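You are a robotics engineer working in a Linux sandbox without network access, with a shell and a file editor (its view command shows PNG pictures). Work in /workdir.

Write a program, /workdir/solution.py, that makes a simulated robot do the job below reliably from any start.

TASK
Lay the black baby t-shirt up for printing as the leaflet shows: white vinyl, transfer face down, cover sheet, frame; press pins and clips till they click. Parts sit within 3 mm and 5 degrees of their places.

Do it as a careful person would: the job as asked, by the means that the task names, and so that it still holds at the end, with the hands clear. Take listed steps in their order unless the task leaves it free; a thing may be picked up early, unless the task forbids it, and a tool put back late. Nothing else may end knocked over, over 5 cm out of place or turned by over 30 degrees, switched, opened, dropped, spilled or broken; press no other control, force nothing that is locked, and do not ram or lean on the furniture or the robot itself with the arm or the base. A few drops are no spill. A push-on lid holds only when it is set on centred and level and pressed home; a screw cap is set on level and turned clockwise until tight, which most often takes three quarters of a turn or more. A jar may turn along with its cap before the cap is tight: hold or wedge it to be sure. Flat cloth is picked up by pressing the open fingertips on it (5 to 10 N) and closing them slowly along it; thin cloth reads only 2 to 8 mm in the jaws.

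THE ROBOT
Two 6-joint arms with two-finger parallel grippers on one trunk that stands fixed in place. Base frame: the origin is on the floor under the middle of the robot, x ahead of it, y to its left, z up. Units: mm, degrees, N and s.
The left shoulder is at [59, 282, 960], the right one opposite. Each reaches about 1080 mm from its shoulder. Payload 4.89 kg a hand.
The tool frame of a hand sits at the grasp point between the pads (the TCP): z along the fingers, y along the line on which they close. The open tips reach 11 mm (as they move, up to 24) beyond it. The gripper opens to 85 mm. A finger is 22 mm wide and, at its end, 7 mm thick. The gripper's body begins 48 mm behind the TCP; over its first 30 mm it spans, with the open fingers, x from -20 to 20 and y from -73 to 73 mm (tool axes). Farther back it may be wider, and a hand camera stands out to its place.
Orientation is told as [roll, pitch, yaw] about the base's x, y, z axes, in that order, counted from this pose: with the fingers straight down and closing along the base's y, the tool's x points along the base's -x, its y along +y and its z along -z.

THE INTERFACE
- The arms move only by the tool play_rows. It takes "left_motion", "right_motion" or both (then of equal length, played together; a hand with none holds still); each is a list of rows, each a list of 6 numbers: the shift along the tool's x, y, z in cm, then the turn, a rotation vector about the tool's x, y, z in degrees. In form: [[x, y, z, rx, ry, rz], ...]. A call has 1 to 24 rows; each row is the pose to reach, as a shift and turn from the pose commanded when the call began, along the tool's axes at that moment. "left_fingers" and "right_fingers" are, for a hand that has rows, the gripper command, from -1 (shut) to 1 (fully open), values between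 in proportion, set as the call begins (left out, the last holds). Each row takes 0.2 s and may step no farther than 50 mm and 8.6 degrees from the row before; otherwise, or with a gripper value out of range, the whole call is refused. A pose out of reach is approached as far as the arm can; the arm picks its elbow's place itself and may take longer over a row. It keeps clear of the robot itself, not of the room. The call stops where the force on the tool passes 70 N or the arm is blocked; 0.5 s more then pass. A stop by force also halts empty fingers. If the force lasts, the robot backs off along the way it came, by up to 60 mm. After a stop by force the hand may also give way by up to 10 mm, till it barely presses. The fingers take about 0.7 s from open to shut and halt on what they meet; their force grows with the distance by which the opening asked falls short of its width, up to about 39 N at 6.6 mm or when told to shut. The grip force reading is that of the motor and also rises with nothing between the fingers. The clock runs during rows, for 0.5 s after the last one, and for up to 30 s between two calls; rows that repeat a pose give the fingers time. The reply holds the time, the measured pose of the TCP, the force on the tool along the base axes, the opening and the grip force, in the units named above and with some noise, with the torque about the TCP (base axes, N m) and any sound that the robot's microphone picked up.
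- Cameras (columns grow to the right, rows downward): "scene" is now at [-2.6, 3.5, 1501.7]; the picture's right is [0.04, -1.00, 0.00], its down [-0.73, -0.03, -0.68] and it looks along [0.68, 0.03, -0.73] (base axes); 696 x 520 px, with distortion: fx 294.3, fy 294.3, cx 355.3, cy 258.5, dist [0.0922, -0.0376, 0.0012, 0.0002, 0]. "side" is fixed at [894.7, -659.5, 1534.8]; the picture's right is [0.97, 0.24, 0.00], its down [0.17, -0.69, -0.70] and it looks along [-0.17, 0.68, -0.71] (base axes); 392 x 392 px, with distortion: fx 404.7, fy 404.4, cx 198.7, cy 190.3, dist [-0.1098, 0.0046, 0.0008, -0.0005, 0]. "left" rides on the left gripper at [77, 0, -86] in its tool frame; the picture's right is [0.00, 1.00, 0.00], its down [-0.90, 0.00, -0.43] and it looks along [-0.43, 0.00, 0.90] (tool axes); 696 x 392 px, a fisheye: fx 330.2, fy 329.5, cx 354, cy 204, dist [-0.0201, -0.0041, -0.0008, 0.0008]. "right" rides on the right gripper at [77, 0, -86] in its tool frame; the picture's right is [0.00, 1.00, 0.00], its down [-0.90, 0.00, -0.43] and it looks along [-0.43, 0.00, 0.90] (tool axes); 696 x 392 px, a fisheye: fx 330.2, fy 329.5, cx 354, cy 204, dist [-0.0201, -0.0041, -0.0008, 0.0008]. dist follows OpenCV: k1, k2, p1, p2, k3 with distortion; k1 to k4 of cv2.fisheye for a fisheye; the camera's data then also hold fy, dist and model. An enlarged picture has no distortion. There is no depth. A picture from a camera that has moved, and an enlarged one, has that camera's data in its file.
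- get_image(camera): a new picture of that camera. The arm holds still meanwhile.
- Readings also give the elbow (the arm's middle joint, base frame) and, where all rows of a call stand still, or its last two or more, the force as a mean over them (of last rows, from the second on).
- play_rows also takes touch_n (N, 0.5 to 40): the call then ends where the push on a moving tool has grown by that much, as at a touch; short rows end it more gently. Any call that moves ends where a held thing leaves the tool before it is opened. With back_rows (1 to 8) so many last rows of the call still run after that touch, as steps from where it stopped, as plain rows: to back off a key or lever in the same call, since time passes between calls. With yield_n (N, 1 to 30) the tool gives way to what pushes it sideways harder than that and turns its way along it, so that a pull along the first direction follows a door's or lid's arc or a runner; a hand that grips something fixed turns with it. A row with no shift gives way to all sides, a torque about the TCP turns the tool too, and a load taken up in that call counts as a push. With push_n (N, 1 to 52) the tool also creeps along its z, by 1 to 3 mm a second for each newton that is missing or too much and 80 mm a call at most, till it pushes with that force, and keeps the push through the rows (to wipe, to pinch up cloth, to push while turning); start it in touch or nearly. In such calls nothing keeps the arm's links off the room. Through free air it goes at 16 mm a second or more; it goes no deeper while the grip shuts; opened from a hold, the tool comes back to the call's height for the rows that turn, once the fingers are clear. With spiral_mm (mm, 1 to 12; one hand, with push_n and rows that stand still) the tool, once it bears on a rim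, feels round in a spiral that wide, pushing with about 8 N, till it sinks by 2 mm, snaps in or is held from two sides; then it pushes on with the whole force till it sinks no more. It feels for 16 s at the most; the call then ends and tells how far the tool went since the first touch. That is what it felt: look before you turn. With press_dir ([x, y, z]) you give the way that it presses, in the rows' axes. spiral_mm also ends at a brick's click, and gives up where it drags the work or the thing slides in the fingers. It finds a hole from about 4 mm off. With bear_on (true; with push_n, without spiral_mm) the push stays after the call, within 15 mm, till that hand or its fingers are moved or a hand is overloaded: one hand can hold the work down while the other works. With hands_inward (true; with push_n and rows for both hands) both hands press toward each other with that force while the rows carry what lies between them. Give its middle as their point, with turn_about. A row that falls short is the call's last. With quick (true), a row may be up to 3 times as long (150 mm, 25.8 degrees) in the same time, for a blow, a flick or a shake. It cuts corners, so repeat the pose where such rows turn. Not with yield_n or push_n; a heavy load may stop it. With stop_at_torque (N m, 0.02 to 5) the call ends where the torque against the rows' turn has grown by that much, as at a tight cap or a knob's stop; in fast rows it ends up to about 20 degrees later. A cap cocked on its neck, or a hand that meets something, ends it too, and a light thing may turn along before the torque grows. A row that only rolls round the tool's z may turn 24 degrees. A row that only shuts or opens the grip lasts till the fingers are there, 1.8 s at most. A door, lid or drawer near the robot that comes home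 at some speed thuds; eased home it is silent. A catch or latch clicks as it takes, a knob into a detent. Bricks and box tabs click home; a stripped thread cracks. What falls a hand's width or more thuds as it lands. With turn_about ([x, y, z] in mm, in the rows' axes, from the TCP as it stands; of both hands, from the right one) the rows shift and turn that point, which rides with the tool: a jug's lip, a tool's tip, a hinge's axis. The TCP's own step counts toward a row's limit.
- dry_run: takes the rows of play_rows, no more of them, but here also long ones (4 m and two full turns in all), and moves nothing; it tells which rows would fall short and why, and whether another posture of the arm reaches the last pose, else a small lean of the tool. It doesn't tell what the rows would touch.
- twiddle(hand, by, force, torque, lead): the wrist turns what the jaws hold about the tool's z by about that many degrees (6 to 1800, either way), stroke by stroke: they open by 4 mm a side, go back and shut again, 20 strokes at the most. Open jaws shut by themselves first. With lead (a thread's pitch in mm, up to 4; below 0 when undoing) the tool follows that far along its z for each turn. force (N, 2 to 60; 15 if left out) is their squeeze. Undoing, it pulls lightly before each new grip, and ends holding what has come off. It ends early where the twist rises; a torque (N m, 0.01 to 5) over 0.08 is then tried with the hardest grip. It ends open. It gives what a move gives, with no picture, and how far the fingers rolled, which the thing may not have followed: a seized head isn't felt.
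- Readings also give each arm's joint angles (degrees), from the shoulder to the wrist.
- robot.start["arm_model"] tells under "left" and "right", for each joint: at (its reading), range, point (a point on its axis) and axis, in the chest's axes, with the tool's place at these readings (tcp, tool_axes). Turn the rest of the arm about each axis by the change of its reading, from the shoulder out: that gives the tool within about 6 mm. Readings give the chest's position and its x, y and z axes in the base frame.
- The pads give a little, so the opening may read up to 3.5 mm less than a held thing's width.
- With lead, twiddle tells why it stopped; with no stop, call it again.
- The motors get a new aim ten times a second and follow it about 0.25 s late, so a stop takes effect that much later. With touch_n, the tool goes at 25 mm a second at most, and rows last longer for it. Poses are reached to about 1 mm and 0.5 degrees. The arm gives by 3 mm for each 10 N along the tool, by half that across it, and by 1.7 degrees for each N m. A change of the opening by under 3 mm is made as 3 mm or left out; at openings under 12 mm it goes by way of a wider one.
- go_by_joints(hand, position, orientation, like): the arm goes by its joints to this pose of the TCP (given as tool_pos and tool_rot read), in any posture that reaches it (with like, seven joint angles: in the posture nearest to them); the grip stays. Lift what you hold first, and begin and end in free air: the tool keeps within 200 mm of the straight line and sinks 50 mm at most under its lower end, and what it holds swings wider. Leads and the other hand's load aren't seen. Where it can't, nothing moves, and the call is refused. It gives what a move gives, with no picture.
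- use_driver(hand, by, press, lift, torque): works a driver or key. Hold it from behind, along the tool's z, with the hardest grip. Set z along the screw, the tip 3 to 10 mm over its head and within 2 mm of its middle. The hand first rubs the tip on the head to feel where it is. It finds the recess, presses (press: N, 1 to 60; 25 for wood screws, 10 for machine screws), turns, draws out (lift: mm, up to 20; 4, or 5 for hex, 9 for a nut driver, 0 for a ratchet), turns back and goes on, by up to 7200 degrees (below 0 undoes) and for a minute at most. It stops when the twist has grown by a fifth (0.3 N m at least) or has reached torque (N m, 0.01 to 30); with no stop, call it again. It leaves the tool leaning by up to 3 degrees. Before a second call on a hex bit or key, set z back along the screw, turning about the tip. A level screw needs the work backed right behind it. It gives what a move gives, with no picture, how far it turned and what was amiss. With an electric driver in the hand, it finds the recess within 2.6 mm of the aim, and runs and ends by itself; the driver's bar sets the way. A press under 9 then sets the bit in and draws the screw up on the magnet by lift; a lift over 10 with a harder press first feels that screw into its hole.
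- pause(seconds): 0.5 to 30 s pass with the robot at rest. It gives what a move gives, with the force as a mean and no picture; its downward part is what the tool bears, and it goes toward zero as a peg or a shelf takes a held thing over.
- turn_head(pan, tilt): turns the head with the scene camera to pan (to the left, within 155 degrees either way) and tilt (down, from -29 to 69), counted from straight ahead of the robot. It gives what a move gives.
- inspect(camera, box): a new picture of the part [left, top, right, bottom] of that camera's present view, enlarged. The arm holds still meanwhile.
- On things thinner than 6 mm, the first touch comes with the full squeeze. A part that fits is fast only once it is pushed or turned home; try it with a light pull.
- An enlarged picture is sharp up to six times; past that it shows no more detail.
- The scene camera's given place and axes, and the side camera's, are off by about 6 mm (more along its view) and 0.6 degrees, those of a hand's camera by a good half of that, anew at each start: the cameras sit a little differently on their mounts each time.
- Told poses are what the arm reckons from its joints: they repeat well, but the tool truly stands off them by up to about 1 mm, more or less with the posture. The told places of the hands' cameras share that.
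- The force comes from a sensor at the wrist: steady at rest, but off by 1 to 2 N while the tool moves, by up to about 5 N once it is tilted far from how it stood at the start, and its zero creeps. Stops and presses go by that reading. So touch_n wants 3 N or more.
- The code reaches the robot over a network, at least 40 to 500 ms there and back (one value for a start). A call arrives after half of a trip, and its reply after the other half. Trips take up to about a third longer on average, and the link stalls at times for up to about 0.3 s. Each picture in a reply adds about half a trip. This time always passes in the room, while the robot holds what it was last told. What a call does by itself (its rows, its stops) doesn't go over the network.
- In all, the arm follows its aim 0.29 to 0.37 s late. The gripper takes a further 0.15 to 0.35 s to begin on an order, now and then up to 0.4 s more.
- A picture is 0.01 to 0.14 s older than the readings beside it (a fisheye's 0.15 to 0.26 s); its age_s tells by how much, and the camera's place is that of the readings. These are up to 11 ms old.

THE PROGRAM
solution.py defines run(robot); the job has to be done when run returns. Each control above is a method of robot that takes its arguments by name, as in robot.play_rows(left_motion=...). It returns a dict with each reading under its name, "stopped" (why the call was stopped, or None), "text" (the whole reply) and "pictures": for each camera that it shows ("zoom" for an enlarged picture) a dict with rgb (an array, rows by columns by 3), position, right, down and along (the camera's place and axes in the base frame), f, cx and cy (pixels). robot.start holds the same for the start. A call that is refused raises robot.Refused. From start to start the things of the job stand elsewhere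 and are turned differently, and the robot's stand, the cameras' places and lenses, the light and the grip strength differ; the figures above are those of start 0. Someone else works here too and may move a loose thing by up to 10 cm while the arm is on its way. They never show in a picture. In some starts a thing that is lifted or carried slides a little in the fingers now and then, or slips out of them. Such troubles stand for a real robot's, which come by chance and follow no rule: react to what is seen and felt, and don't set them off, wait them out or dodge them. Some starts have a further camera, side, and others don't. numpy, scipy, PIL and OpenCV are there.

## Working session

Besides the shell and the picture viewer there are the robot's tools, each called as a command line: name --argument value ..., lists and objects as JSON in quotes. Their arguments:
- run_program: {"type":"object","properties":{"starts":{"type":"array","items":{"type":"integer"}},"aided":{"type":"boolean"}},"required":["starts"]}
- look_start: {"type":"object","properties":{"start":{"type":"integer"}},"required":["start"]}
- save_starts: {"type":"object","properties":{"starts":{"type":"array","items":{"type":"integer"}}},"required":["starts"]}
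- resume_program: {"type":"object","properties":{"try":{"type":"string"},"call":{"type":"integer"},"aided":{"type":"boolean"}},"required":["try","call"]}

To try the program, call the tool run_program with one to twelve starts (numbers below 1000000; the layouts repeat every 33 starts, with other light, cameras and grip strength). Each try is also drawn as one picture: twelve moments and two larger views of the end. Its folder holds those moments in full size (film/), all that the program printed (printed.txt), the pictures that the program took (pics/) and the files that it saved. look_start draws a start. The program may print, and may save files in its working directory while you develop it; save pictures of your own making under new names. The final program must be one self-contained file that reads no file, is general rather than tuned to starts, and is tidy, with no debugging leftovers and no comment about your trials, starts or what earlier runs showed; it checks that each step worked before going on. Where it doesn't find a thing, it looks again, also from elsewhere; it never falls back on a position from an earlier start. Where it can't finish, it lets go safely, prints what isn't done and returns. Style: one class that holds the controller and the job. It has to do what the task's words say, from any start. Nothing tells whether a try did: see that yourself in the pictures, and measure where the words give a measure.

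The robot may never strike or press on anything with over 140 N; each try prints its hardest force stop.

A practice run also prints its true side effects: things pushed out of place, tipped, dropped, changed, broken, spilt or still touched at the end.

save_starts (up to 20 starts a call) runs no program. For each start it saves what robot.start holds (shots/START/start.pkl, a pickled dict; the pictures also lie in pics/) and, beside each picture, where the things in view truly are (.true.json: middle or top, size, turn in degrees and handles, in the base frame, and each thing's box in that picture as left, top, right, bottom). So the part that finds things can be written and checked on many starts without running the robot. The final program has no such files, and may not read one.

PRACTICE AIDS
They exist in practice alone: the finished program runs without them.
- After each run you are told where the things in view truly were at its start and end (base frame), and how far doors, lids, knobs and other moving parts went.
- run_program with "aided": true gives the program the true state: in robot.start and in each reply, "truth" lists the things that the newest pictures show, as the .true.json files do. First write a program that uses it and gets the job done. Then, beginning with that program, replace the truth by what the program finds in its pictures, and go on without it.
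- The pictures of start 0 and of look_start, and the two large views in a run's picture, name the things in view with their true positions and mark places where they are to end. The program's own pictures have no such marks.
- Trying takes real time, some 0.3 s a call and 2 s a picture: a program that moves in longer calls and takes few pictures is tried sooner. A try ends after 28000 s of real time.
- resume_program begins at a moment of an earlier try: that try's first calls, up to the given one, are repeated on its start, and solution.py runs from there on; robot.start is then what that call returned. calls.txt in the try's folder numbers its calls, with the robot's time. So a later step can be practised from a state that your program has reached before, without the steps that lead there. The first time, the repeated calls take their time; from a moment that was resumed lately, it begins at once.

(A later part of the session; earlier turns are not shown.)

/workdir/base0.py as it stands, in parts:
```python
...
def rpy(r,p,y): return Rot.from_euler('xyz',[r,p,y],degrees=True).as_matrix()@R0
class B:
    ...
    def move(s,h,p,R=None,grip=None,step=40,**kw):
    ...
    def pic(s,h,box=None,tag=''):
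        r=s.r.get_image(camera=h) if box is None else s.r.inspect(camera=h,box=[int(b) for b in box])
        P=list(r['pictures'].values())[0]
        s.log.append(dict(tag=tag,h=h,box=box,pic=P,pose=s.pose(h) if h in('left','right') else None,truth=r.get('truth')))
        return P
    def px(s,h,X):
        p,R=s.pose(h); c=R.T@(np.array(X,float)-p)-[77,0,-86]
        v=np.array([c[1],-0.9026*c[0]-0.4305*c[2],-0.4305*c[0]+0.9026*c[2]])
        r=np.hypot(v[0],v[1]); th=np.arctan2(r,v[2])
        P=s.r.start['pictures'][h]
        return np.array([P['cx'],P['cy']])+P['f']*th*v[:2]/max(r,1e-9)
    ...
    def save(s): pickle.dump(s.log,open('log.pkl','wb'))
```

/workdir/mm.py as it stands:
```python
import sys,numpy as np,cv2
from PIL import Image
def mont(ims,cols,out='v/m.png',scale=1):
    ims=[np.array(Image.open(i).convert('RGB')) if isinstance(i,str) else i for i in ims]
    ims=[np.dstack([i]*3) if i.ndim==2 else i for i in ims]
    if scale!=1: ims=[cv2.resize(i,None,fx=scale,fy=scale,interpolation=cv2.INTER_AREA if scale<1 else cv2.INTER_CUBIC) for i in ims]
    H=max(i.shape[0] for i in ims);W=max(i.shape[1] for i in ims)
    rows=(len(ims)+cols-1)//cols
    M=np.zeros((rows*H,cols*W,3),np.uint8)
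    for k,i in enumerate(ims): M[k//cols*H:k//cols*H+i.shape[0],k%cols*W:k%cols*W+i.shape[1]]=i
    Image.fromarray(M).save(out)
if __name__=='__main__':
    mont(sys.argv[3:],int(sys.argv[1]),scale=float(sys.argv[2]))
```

View /workdir/v/m.png

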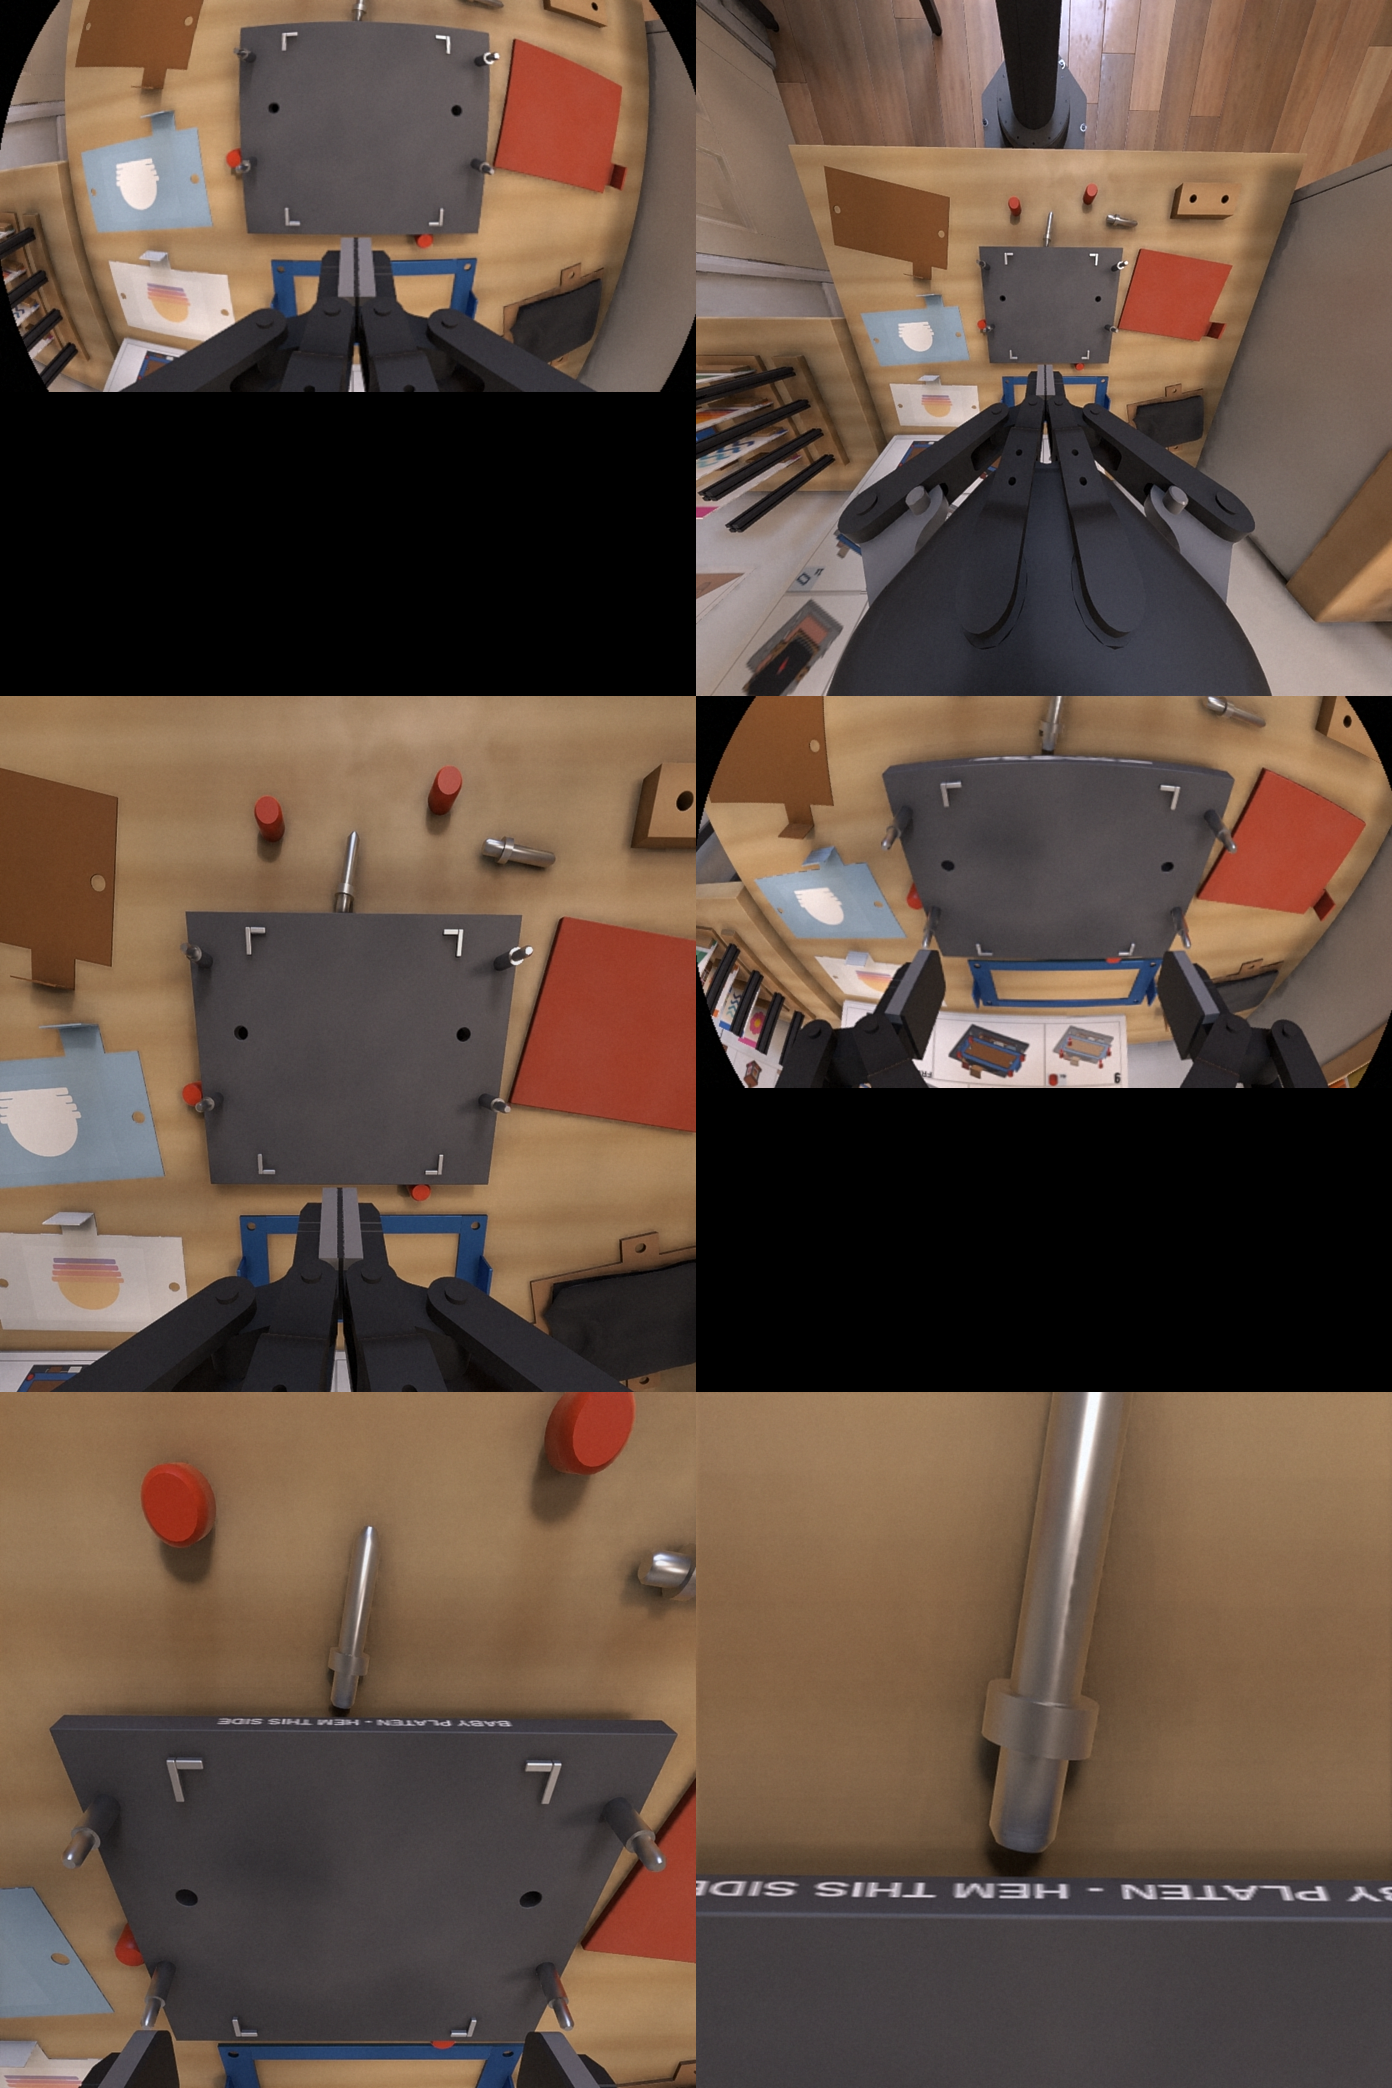

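View /workdir/v/m2.png

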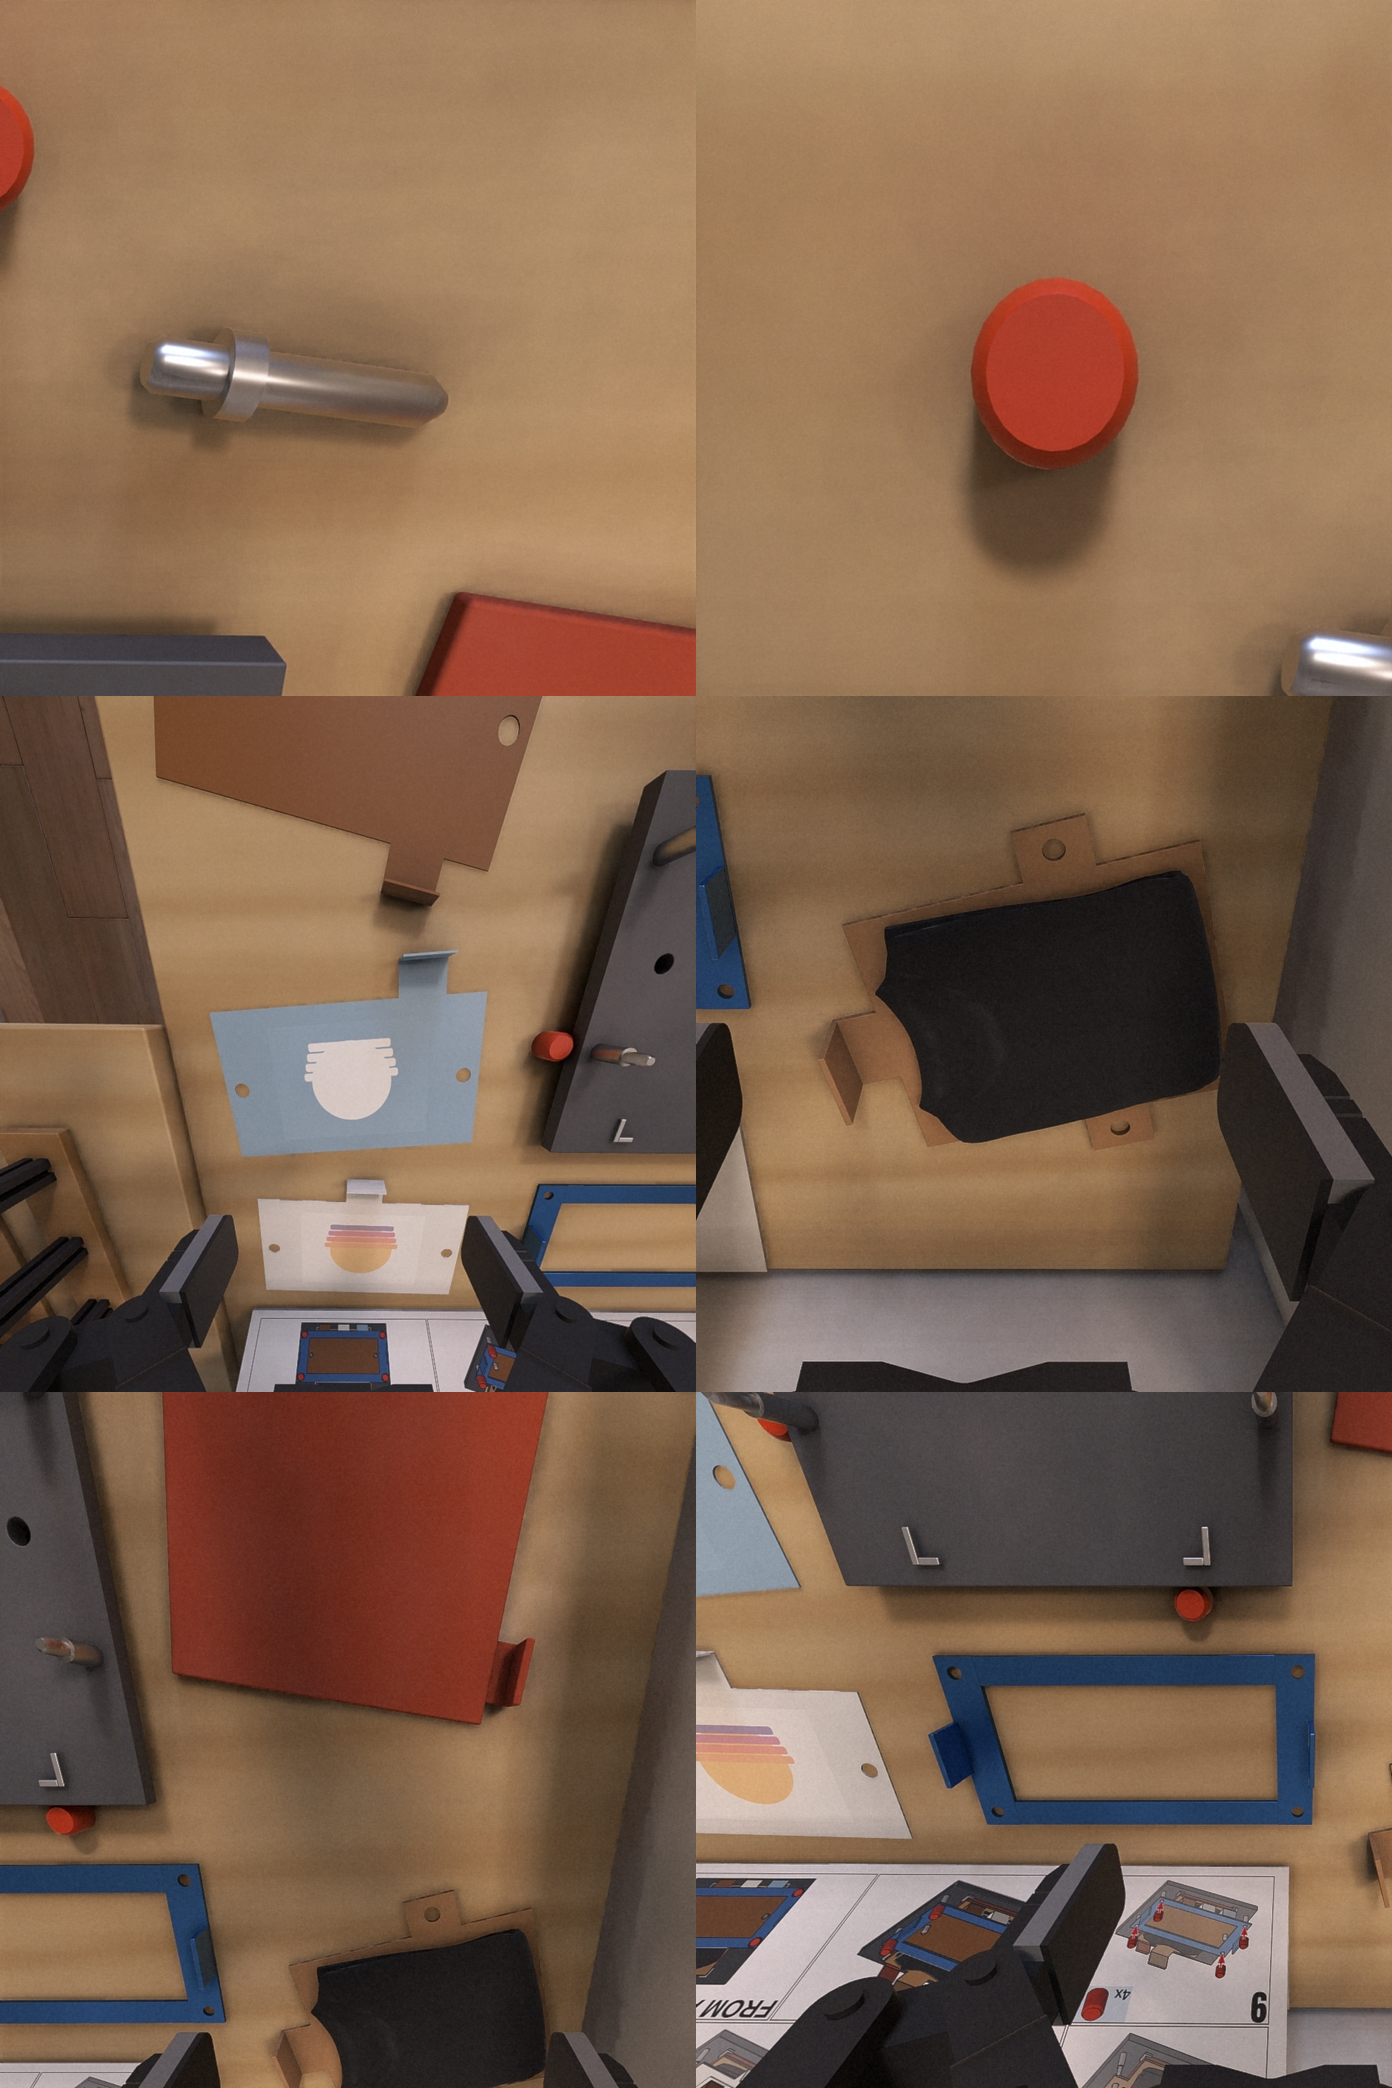

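View /workdir/runs/002_start0/pics/004_zoom.png

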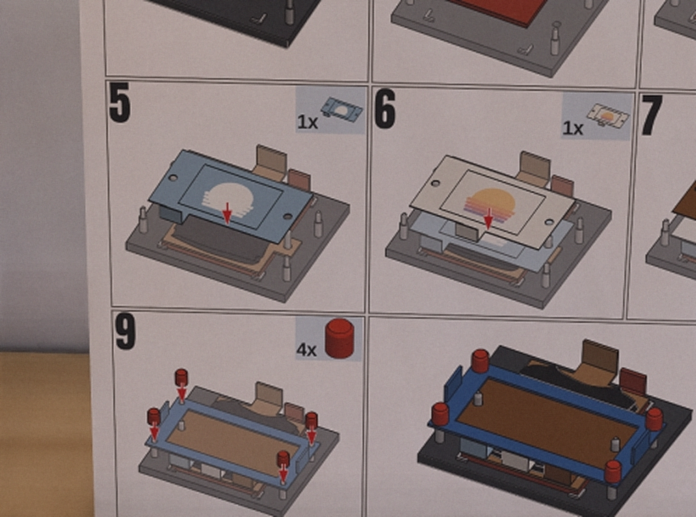

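```bash
cd /workdir; cat > geo.py <<'E'
import numpy as np, cv2, pickle
from scipy.spatial.transform import Rotation as Rot
def cam(P,d=np.zeros(6)):
    R=np.array([P['right'],P['down'],P['along']],float); u,_,vt=np.linalg.svd(R); R=u@vt
    return np.array(P['position'])+R.T@d[:3], Rot.from_rotvec(d[3:],degrees=True).as_matrix()@R
def proj(P,X,d=np.zeros(6)):
    C,R=cam(P,d); v=(np.asarray(X,float)-C)@R.T
    return v[...,:2]/v[...,2:]*P['f']+[P['cx'],P['cy']]
def ray(P,uv,d=np.zeros(6)):
    C,R=cam(P,d); v=R.T@np.array([(uv[0]-P['cx'])/P['f'],(uv[1]-P['cy'])/P['f'],1]); return C,v/np.linalg.norm(v)
def tri(obs,d=np.zeros(6)):
    A=np.zeros((3,3));b=np.zeros(3)
    for P,uv in obs:
        C,v=ray(P,uv,d); M=np.eye(3)-np.outer(v,v); A+=M;b+=M@C
    return np.linalg.solve(A,b)
E
python3 - <<'E'
from geo import *
L=pickle.load(open('runs/003_start0/log.pkl','rb'))
a,b=L[2]['pic'],L[4]['pic']
for n,p,q in [('holeR',(241,337),(186,505)),('holeL',(463,338),(530,506)),('cNR',(186,215),(50,337)),('cNL',(522,219),(677,343)),('cFR',(211,488),(175,648)),('post top',(186,252),(70,468)),('post top',(530,256),(657,470)),('post top F',(200,411),(147,632)),('L',(246,231),(167,365))]:
    print(n,tri([(a,p),(b,q)]).round(1))
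E
cat base0.py > solution.py; cat >> solution.py <<'E'
def look(b,h,X,dist,yaw,pitch,roll=0,half=120,off=-15,tag=''):
    R=rpy(roll,pitch,0); R=Rot.from_euler('z',yaw,degrees=True).as_matrix()@R
    a=np.radians(25.5+off); dirn=R@np.array([-np.sin(a),0,np.cos(a)])
    p=np.array(X)-dirn*dist-R@np.array([77,0,-86.])
    b.move(h,p,R); b.move(h,p,R); b.r.pause(seconds=0.5)
    u,v=b.px(h,X); w=min(330*np.arctan(half/dist),u,696-u); hh=min(w,v,392-v)
    b.pic(h,[u-w,v-hh,u+w,v+hh],tag)
def run(robot):
    b=B(robot)
    X=[745,45,750]
    b.move('right',[720,-100,1000],rpy(0,0,0),grip=1)
    for dist,yaw,pitch,roll in [(260,0,0,0),(260,60,0,0),(260,90,10,0),(240,30,-20,0),(260,-45,10,0),(260,-90,0,0),(240,-45,-15,0),(330,0,15,0),(240,0,0,20),(240,0,0,-20)]:
        look(b,'right',X,dist,yaw,pitch,roll,tag='platen')
    for n,X in [('vinyl',[789,-183,720]),('card',[930,-172,720]),('cover',[636,-187,720])]:
        look(b,'right',X,260,0,0,half=110,tag=n,off=0 if n=='card' else -15); look(b,'right',X,260,80,-15,half=110,tag=n)
    for yaw,pitch in [(0,0),(90,-25),(0,-30)]:
        look(b,'right',[624,153,726],190,yaw,pitch,half=45,tag='pin')
    look(b,'right',[594,103,729],190,0,-30,half=30,tag='clip')
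    b.move('right',[600,-100,1000],rpy(0,0,0))
    b.move('right',[600,-300,1000],rpy(0,0,0))
    X=[745,45,750]
    for dist,yaw,pitch,roll in [(260,0,0,0),(260,60,0,0),(260,90,10,0),(240,30,-20,0),(260,-45,10,0),(260,-90,0,0),(240,-45,-15,0),(330,0,15,0),(240,0,0,20),(240,0,0,-20)]:
        look(b,'left',X,dist,yaw,pitch,roll,tag='platen')
    look(b,'left',[925,63,720],260,0,0,half=125,tag='frame',off=0); look(b,'left',[925,63,720],280,70,-10,half=125,tag='frame')
    look(b,'left',[731,258,720],260,0,0,half=110,tag='pad'); look(b,'left',[731,258,720],280,70,-10,half=110,tag='pad')
    look(b,'left',[980,287,720],300,0,0,half=110,tag='shirt',off=5); look(b,'left',[980,287,720],330,40,-10,half=110,tag='shirt')
    look(b,'left',[600,265,730],260,0,0,half=60,tag='block')
    b.save()
E
```

```text
holeR [731.7 -22.8 740.4]
holeL [732.4 122.9 740.5]
cNR [661.8 -50.4 741.4]
cNL [663.6 151.9 741.5]
cFR [837.8 -52.8 739.8]
post top [688.6 -41.  775.1]
post top [690.5 143.9 773.8]
post top F [774.6 -42.  774.7]
L [670.5 -14.8 742.4]
```

run_program --starts '[0]' --aided true

```text
start 0: the program ran to its end; ended at 202 s after 151 calls; force stops 0; side effects: none; picture: runs/004_start0/film.png
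truly, at the start (base frame, mm): silicone pad middle [731.0, 258.0, 732.0], turned -9.0 degrees; black baby t-shirt middle [980.0, 287.0, 735.0], turned -165.0 degrees; white vinyl sheet middle [789.0, -183.0, 729.0], turned -85.0 degrees; sunrise transfer card middle [930.0, -172.0, 729.0], turned -91.0 degrees; brown cover sheet middle [636.0, -187.0, 729.0], turned 79.0 degrees; hold-down frame middle [925.0, 63.0, 732.0], turned -90.0 degrees; register pin middle [636.0, 46.0, 726.0], turned 170.0 degrees; register pin middle [624.0, 153.0, 726.0], turned 83.0 degrees; push clip middle [774.0, -61.0, 729.0], turned 2.0 degrees; push clip middle [609.0, -1.0, 729.0], turned 150.0 degrees; push clip middle [594.0, 103.0, 729.0], turned -92.0 degrees; push clip middle [846.0, 104.0, 729.0], turned 1.0 degrees; pin block middle [600.0, 265.0, 727.0], turned -90.0 degrees; microfibre cloth middle [732.0, 602.0, 903.0], its own corners [[608.0, 472.0, 903.0], [852.0, 476.0, 904.0], [850.0, 723.0, 903.0], [607.0, 719.0, 904.0]], 100% lying open; sponge middle [910.0, 490.0, 916.0]
truly, at the end (base frame, mm): silicone pad middle [731.0, 258.0, 732.0], turned -9.0 degrees; black baby t-shirt middle [980.0, 287.0, 735.0], turned -165.0 degrees; white vinyl sheet middle [789.0, -183.0, 729.0], turned -85.0 degrees; sunrise transfer card middle [930.0, -172.0, 729.0], turned -91.0 degrees; brown cover sheet middle [636.0, -187.0, 729.0], turned 79.0 degrees; hold-down frame middle [925.0, 63.0, 732.0], turned -90.0 degrees; register pin middle [636.0, 46.0, 726.0], turned 170.0 degrees; register pin middle [624.0, 153.0, 726.0], turned 83.0 degrees; push clip middle [774.0, -61.0, 729.0], turned 2.0 degrees; push clip middle [609.0, -1.0, 729.0], turned 150.0 degrees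; push clip middle [594.0, 103.0, 729.0], turned -92.0 degrees; push clip middle [846.0, 104.0, 729.0], turned 1.0 degrees; pin block middle [600.0, 265.0, 727.0], turned -90.0 degrees; grooved post middle [850.0, -382.0, 802.0], turned -90.0 degrees; microfibre cloth middle [732.0, 602.0, 903.0], its own corners [[608.0, 472.0, 903.0], [852.0, 476.0, 904.0], [850.0, 723.0, 903.0], [607.0, 719.0, 904.0]], 100% lying open; sponge middle [910.0, 490.0, 916.0]
truly, parts that move: small spray bottle trigger turns from 0 (shut) to 20 (open) degrees: -0 at the start, -0 to -0 on the way, -0 at the end
1, 0.9] 85.2 None 140.0 []
left [745.   15.4 919.6] -> [744.7, 15.4, 920.4] [-0.2, -0.1, -90.1] [0.6, 1.3, 0.1] 85.2 None 143.8 []
left [745.   15.4 919.6] -> [744.7, 15.3, 919.2] [-0.2, -0.1, -90.0] [0.6, 0.6, 0.2] 85.2 None 145.0 []
left [740.3  49.7 903.5] -> [740.8, 50.3, 904.0] [0.1, -15.3, -45.2] [-0.3, 0.8, 0.8] 85.2 None 148.8 []
left [740.3  49.7 903.5] -> [740.5, 49.0, 902.9] [0.5, -14.8, -44.9] [-0.3, 1.3, 1.0] 85.2 None 150.0 []
left [823.  45. 976.] -> [811.6, 46.0, 966.4] [-1.5, 11.2, -6.1] [0.4, -0.5, 0.4] 85.2 None 153.8 []
left [823.  45. 976.] -> [811.4, 46.1, 966.2] [-1.5, 11.3, -5.6] [0.4, -0.4, 0.7] 85.2 None 154.8 []
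left [778.3  -6.3 890.9] -> [778.3, -6.0, 891.8] [19.9, 0.0, -0.1] [1.4, -1.3, 0.4] 85.2 None 158.1 []
left [778.3  -6.3 890.9] -> [778.2, -5.8, 890.6] [19.9, 0.1, 0.0] [0.7, -0.9, 1.2] 85.2 None 159.3 []
left [778.3  96.3 890.9] -> [777.6, 96.2, 890.9] [-19.8, 0.0, 0.4] [0.3, 0.1, 0.7] 85.2 None 162.9 []
left [778.3  96.3 890.9] -> [778.5, 96.0, 891.0] [-20.3, 0.0, -0.2] [0.4, 0.6, 1.3] 85.2 None 164.1 []
left [890.1  63.  868.7] -> [890.0, 62.7, 868.1] [0.1, 0.0, -0.3] [0.8, -0.5, 0.7] 85.2 None 167.4 []
left [890.1  63.  868.7] -> [889.8, 62.9, 869.6] [0.1, 0.0, 0.3] [0.6, 0.1, 0.0] 85.2 None 168.7 []
left [922.5  56.1 910.9] -> [902.8, 61.7, 886.5] [1.6, -4.6, 31.0] [0.7, -0.4, 0.6] 85.2 None 172.0 []
left [922.5  56.1 910.9] -> [903.4, 61.5, 889.1] [1.3, -5.1, 35.2] [0.4, -0.3, 1.0] 85.2 None 173.0 []
left [760.6 258.  889.6] -> [761.2, 258.1, 889.3] [0.1, -0.1, -0.2] [0.8, -0.9, 1.0] 85.2 None 177.1 []
left [760.6 258.  889.6] -> [761.4, 257.9, 889.3] [0.1, 0.0, -0.2] [0.6, -0.5, 1.1] 85.2 None 178.3 []
left [728.5 251.1 910.9] -> [727.4, 251.7, 911.5] [-0.3, -10.0, 70.2] [0.8, -1.3, 0.3] 85.2 None 182.7 []
left [728.5 251.1 910.9] -> [728.7, 250.7, 910.7] [0.2, -9.8, 70.1] [1.1, -0.4, 0.2] 85.2 None 183.9 []
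left [904.7 287.  892.5] -> [904.9, 286.6, 893.0] [0.0, 0.0, 0.1] [0.8, 0.0, 0.4] 85.2 None 188.2 []
left [904.7 287.  892.5] -> [904.7, 287.6, 892.8] [0.0, 0.0, 0.1] [0.4, -0.2, 0.6] 85.2 None 189.5 []
left [961.  271.1 957.8] -> [961.1, 270.8, 957.5] [-0.2, -9.9, 39.8] [-0.3, 0.7, 0.3] 85.2 None 193.2 []
left [961.  271.1 957.8] -> [961.1, 270.7, 957.5] [0.2, -10.2, 39.7] [0.3, -0.8, -0.1] 85.2 None 194.5 []
left [629.6 265.  899.6] -> [629.7, 263.7, 900.2] [0.0, 0.2, 0.2] [0.6, -0.7, 0.3] 85.2 None 198.8 []
left [629.6 265.  899.6] -> [629.6, 265.1, 899.5] [0.1, -0.3, 0.2] [0.4, 0.6, 0.9] 85.2 None 200.0 []
```

```bash
cd /workdir; head -40 runs/004_start0/printed.txt | cut -c1-130; python3 - <<'E'
import pickle
from mm import mont
L=pickle.load(open('runs/004_start0/log.pkl','rb'))
print([(i,l['h'][0],l['tag'],round(l['pic']['f'])) for i,l in enumerate(L)])
mont([l['pic']['rgb'] for l in L[:20]],5,'v/m.png',0.45)
E
```

```text
right [ 720 -100 1000] -> [720.0, -99.9, 1000.1] [0.0, 0.1, 0.0] [-0.3, -0.3, 0.4] 85.2 None 2.2 []
right [774.6  45.  919.6] -> [774.5, 44.9, 919.3] [0.0, 0.1, 0.0] [-0.2, -0.5, 0.2] 85.2 None 4.2 []
right [774.6  45.  919.6] -> [774.3, 45.0, 920.5] [0.0, 0.0, 0.0] [0.1, -0.3, -0.1] 85.2 None 5.5 []
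right [759.8  70.7 919.6] -> [760.7, 70.3, 918.8] [0.0, 0.0, 60.0] [0.3, -0.4, 0.0] 85.2 None 9.6 []
right [759.8  70.7 919.6] -> [759.6, 71.4, 919.8] [0.0, 0.0, 60.0] [-0.1, -0.2, -0.2] 85.2 None 10.8 []
right [745.  103.6 911.9] -> [744.6, 103.4, 912.1] [0.0, 9.9, 90.0] [0.0, 0.1, -0.4] 85.2 None 14.1 []
right [745.  103.6 911.9] -> [744.8, 103.3, 912.1] [0.0, 9.9, 89.9] [-0.1, 0.0, -0.6] 85.2 None 15.4 []
right [727.6  35.  902.3] -> [727.8, 35.2, 902.7] [-0.2, -20.3, 30.1] [0.3, -0.7, -0.2] 85.2 None 19.7 []
right [727.6  35.  902.3] -> [727.6, 35.3, 901.4] [0.0, -19.8, 30.1] [0.1, -0.7, -0.1] 85.2 None 20.9 []
right [786.5   3.5 911.9] -> [786.8, 3.1, 912.7] [0.0, 10.0, -45.1] [-0.5, 0.0, 0.3] 85.2 None 25.5 []
right [786.5   3.5 911.9] -> [786.9, 3.0, 911.5] [0.0, 10.0, -45.0] [-0.2, -0.1, 0.3] 85.2 None 26.7 []
right [745.   15.4 919.6] -> [744.7, 16.0, 920.1] [0.1, -0.1, -89.7] [0.5, 0.0, -0.2] 85.2 None 30.5 []
right [745.   15.4 919.6] -> [744.6, 15.7, 918.9] [0.1, -0.1, -90.1] [0.5, 0.2, -0.3] 85.2 None 31.7 []
right [740.3  49.7 903.5] -> [740.3, 49.7, 904.2] [0.2, -14.9, -45.3] [0.1, -0.6, -0.5] 85.2 None 35.5 []
right [740.3  49.7 903.5] -> [740.3, 49.5, 903.1] [-0.2, -14.5, -44.8] [0.2, -0.4, -0.3] 85.2 None 36.7 []
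right [823.  45. 976.] -> [793.5, 46.5, 950.2] [-2.8, 4.3, -15.8] [0.3, 0.7, -0.2] 85.2 None 40.0 []
right [823.  45. 976.] -> [793.7, 44.9, 951.3] [-2.4, 4.8, -15.3] [-0.1, 0.0, -0.2] 85.2 None 41.1 []
right [778.3  -6.3 890.9] -> [778.7, -5.7, 891.4] [19.7, -0.2, 0.3] [-0.2, 0.0, 0.2] 85.2 None 44.5 []
right [778.3  -6.3 890.9] -> [777.9, -6.6, 890.3] [20.2, 0.3, -0.2] [-0.1, 0.0, 0.7] 85.2 None 45.8 []
right [778.3  96.3 890.9] -> [777.0, 80.0, 891.0] [-13.5, -0.5, 0.0] [-0.1, -0.1, -0.1] 85.2 None 49.3 []
right [778.3  96.3 890.9] -> [776.0, 79.9, 890.6] [-14.0, -0.4, 0.0] [-0.3, 0.3, -0.3] 85.2 None 50.4 []
right [ 818.6 -183.   889.6] -> [819.7, -183.1, 889.1] [0.0, 0.1, 0.0] [0.3, 0.4, 0.1] 85.2 None 54.5 []
right [ 818.6 -183.   889.6] -> [818.3, -183.2, 889.7] [0.0, 0.1, 0.1] [0.3, 0.3, -0.2] 85.2 None 55.7 []
right [ 786.3 -198.1  891.5] -> [786.2, -197.7, 891.4] [-0.3, -15.0, 80.1] [0.4, -0.4, 0.3] 85.2 None 60.4 []
right [ 786.3 -198.1  891.5] -> [786.3, -197.8, 892.1] [0.2, -14.9, 79.9] [0.2, -0.5, 0.5] 85.2 None 61.7 []
right [ 895.1 -172.   868.7] -> [894.6, -171.7, 868.3] [0.1, 0.1, -0.1] [0.0, -0.2, 0.7] 85.2 None 66.6 []
right [ 895.1 -172.   868.7] -> [895.7, -172.7, 868.6] [0.1, 0.0, 0.0] [0.0, 0.0, 0.2] 85.2 None 67.9 []
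right [ 927.3 -187.1  891.5] -> [927.6, -186.7, 892.4] [-0.2, -15.0, 80.3] [0.2, -0.4, 0.3] 85.2 None 72.6 []
right [ 927.3 -187.1  891.5] -> [927.5, -186.6, 891.3] [-0.2, -15.0, 80.2] [0.1, -0.7, 0.4] 85.2 None 73.9 []
right [ 665.6 -187.   889.6] -> [664.8, -186.4, 890.5] [-0.1, 0.1, -0.3] [0.8, -0.1, 0.3] 85.2 None 78.6 []
right [ 665.6 -187.   889.6] -> [666.1, -187.4, 889.4] [-0.1, 0.1, -0.2] [0.3, -0.1, 0.5] 85.2 None 79.8 []
right [ 633.3 -202.1  891.5] -> [633.3, -201.5, 891.9] [-0.2, -15.4, 80.4] [-0.1, -0.2, 0.3] 85.2 None 84.6 []
right [ 633.3 -202.1  891.5] -> [633.4, -202.5, 890.9] [0.3, -14.8, 79.7] [-0.1, -0.4, 0.6] 85.2 None 85.8 []
right [666.4 153.  826.8] -> [665.2, 153.1, 827.0] [0.0, -0.2, -0.1] [-0.1, -0.4, 0.4] 85.2 None 90.6 []
right [666.4 153.  826.8] -> [666.7, 153.2, 826.5] [0.0, 0.3, 0.0] [0.3, -0.7, 0.0] 85.2 None 91.8 []
right [624.  148.8 835.3] -> [624.2, 148.4, 835.6] [-0.3, -25.1, 90.1] [0.0, -0.9, 1.1] 85.2 None 96.8 []
right [624.  148.8 835.3] -> [624.2, 148.6, 835.7] [0.3, -25.1, 90.3] [0.2, -0.7, 0.9] 85.2 None 98.0 []
right [610.3 153.  834.5] -> [610.0, 153.4, 833.9] [-0.1, -30.1, 0.0] [0.3, -0.7, -0.3] 85.2 None 103.0 []
right [610.3 153.  834.5] -> [610.0, 153.4, 833.9] [-0.1, -30.1, 0.1] [0.2, -0.8, -0.2] 85.2 None 104.2 []
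right [580.3 103.  837.5] -> [579.9, 102.7, 837.9] [0.0, -30.1, 0.1] [0.3, -0.7, 0.1] 85.2 None 107.1 []
[(0, 'r', 'platen', 634), (1, 'r', 'platen', 634), (2, 'r', 'platen', 632), (3, 'r', 'platen', 582), (4, 'r', 'platen', 634), (5, 'r', 'platen', 634), (6, 'r', 'platen', 582), (7, 'r', 'platen', 811), (8, 'r', 'platen', 582), (9, 'r', 'platen', 582), (10, 'r', 'vinyl', 694), (11, 'r', 'vinyl', 694), (12, 'r', 'card', 767), (13, 'r', 'card', 694), (14, 'r', 'cover', 694), (15, 'r', 'cover', 694), (16, 'r', 'pin', 1326), (17, 'r', 'pin', 1324), (18, 'r', 'pin', 1318), (19, 'r', 'clip', 2010), (20, 'l', 'platen', 634), (21, 'l', 'platen', 632), (22, 'l', 'platen', 632), (23, 'l', 'platen', 582), (24, 'l', 'platen', 634), (25, 'l', 'platen', 634), (26, 'l', 'platen', 582), (27, 'l', 'platen', 812), (28, 'l', 'platen', 582), (29, 'l', 'platen', 582), (30, 'l', 'frame', 659), (31, 'l', 'frame', 675), (32, 'l', 'pad', 694), (33, 'l', 'pad', 749), (34, 'l', 'shirt', 877), (35, 'l', 'shirt', 904), (36, 'l', 'block', 1350)]
```

View /workdir/v/m.png

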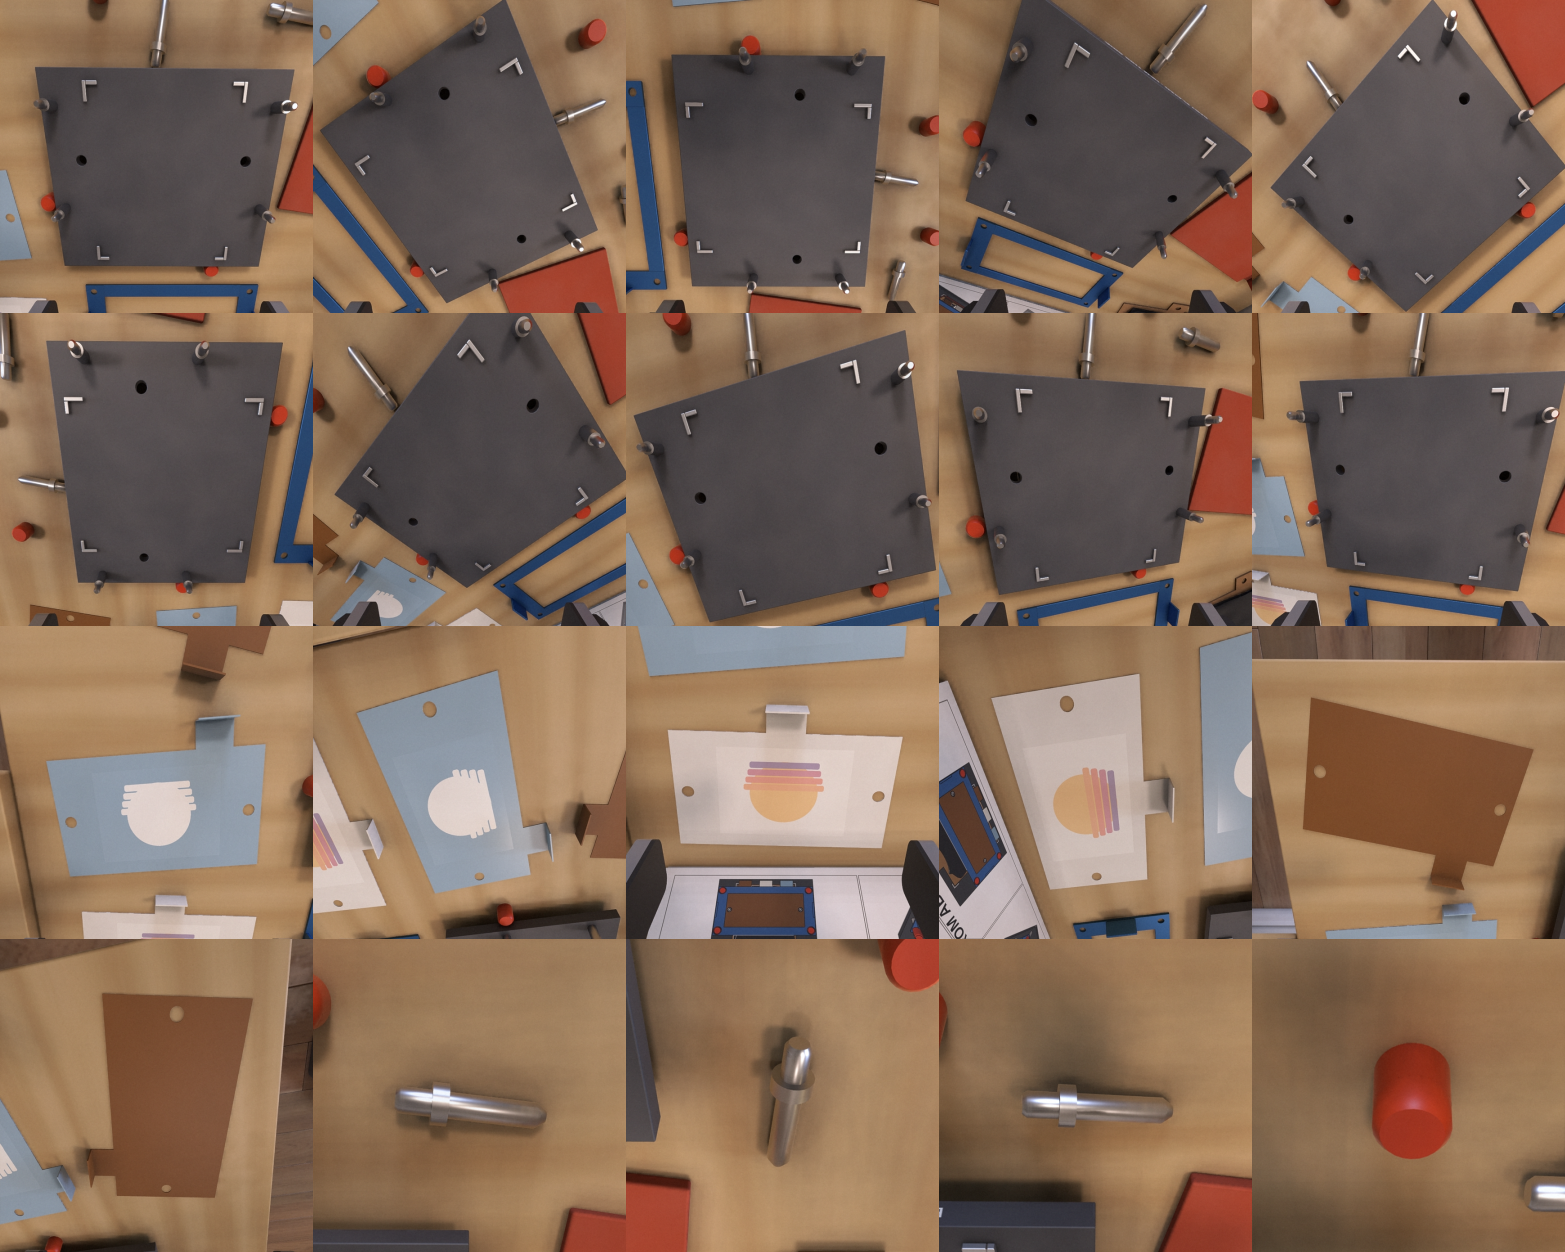

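```bash
cd /workdir; cat >> geo.py <<'E'
def ortho(P,c,z,size,res,yaw=0,d=np.zeros(6),interp=cv2.INTER_LINEAR):
    """image x -> local x, image y -> local -y"""
    w,h=(size,size) if np.isscalar(size) else size
    xs=(np.arange(int(w/res))-(int(w/res)-1)/2)*res; ys=-(np.arange(int(h/res))-(int(h/res)-1)/2)*res
    gx,gy=np.meshgrid(xs,ys); a=np.radians(yaw)
    X=np.dstack([c[0]+gx*np.cos(a)-gy*np.sin(a),c[1]+gx*np.sin(a)+gy*np.cos(a),np.full_like(gx,z)])
    uv=proj(P,X,d).astype(np.float32)
    return cv2.remap(P['rgb'],uv[...,0],uv[...,1],interp),X
E
cat > cal0.py <<'E'
from geo import *
from scipy.optimize import least_squares
L=pickle.load(open('runs/004_start0/log.pkl','rb'))
H0=np.array([[731.7,-22.8,740.4],[732.4,122.9,740.5]])
D={}
for h in('right','left'):
    obs=[]
    for l in L:
        if l['h']!=h or l['tag']!='platen': continue
        P=l['pic']
        for k in range(2):
            c=H0[k].copy()
            for it,sz in enumerate((30,16)):
                o,X=ortho(P,c,c[2],sz,0.1); g=cv2.GaussianBlur(o.astype(np.float32).mean(2),(0,0),1.5)
                bg=np.median(g); m=(g<bg*0.8).astype(np.uint8)
                n,lab,st,ce=cv2.connectedComponentsWithStats(m); j=lab.flat[g.argmin()]
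                c=X[lab==j].mean(0); dia=2*np.sqrt(st[j,4]*.01/np.pi)
            obs.append((P,k,proj(P,c),dia))
    def res(x):
        return np.concatenate([(proj(P,x[6+3*k:9+3*k],x[:6])-uv)/P['f']*250 for P,k,uv,_ in obs]+[x[:3]/40,x[3:6]/4])
    s=least_squares(res,np.r_[np.zeros(6),H0.ravel()])
    print(h,s.x.round(2),np.linalg.norm(s.x[6:9]-s.x[9:]),np.round([o[3] for o in obs],1)); print(s.fun[:-6].reshape(-1,4).round(2))
    print('sd',np.sqrt(np.diag(np.linalg.inv(s.jac.T@s.jac))).round(2)*0.2)
    D[h]=s.x[:6]
pickle.dump(D,open('d0.pkl','wb'))
E
python3 cal0.py
```

```text
right [-1.2300e+00  6.3000e-01 -2.5000e+00  1.6000e-01 -3.9000e-01  5.7000e-01
  7.3252e+02 -2.3140e+01  7.4204e+02  7.3191e+02  1.2353e+02  7.4162e+02] 146.67182603055858 [9.4 9.5 9.4 9.5 9.4 9.5 9.3 9.4 9.4 9.5 9.4 9.5 9.3 9.4 9.4 9.5 9.4 9.5
 9.3 9.4]
[[-0.02 -0.07  0.05 -0.07]
 [-0.25 -0.06 -0.17 -0.1 ]
 [ 0.05  0.17 -0.02  0.19]
 [-0.03 -0.16  0.03 -0.19]
 [ 0.22 -0.22  0.23 -0.11]
 [-0.09  0.17 -0.05  0.13]
 [ 0.05  0.16 -0.05  0.07]
 [-0.08 -0.01 -0.01  0.02]
 [ 0.09 -0.09  0.06 -0.11]
 [ 0.02  0.15 -0.04  0.12]]
sd [0.578 0.788 2.324 0.108 0.194 0.456 0.574 0.668 0.316 0.668 0.752 0.336]
left [ 4.3500e+00  1.2000e+00 -8.9300e+00 -2.6000e-01  4.5000e-01 -4.1000e-01
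  7.2992e+02 -2.2690e+01  7.4341e+02  7.3110e+02  1.2423e+02  7.4431e+02] 146.92605997511515 [9.2 9.4 9.2 9.5 9.2 9.3 9.2 9.4 9.3 9.4 9.3 9.3 9.2 9.2 9.2 9.4 9.3 9.4
 9.2 9.2]
[[-0.1  -0.11 -0.05 -0.09]
 [ 0.11  0.29  0.18  0.16]
 [ 0.09 -0.38  0.07 -0.16]
 [ 0.17  0.18  0.29  0.12]
 [ 0.23  0.15  0.07  0.17]
 [ 0.12 -0.24  0.01 -0.2 ]
 [-0.25 -0.2  -0.21 -0.07]
 [-0.16  0.27 -0.14  0.22]
 [-0.1  -0.12 -0.12 -0.27]
 [-0.11 -0.09 -0.07  0.35]]
sd [0.502 0.828 2.348 0.1   0.156 0.432 0.518 0.652 0.304 0.634 0.754 0.328]
```

```bash
cd /workdir; cat > cal1.py <<'E'
from geo import *
from mm import mont
L=pickle.load(open('runs/004_start0/log.pkl','rb')); D=pickle.load(open('d0.pkl','rb'))
def grid(o,size,res,step=10):
    o=o.copy(); h,w=o.shape[:2]
    for v in range(-200,201,step):
        x=int(round((w-1)/2+v/res)); y=int(round((h-1)/2-v/res))
        for y0 in (0,h-7):
            if 0<=x<w: cv2.line(o,(x,y0),(x,y0+6),(0,255,0),1)
        if 0<=x<w and v%(2*step)==0: cv2.putText(o,str(v),(x-10,18),0,0.35,(0,255,0))
        if 0<=y<h:
            cv2.line(o,(0,y),(6,y),(0,255,0),1)
            if v%(2*step)==0: cv2.putText(o,str(v),(8,y+4),0,0.35,(0,255,0))
    return o
if __name__=='__main__':
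    ims=[]
    for i,c,z,yaw in [(0,(732.2,50.2),742,-89.8),(10,(789,-183),720.8,-85),(32,(731,258),724,-9),(30,(925,63),722,-90),(34,(980,287),723,-165),(12,(930,-172),720.8,-91)]:
        l=L[i]; o,_=ortho(l['pic'],c,z,(230,230 if i==0 else 200),1/3,yaw,D[l['h']]); ims.append(grid(o,220,1/3))
    mont(ims,2)
E
python3 cal1.py
```

```text
(no output)
```

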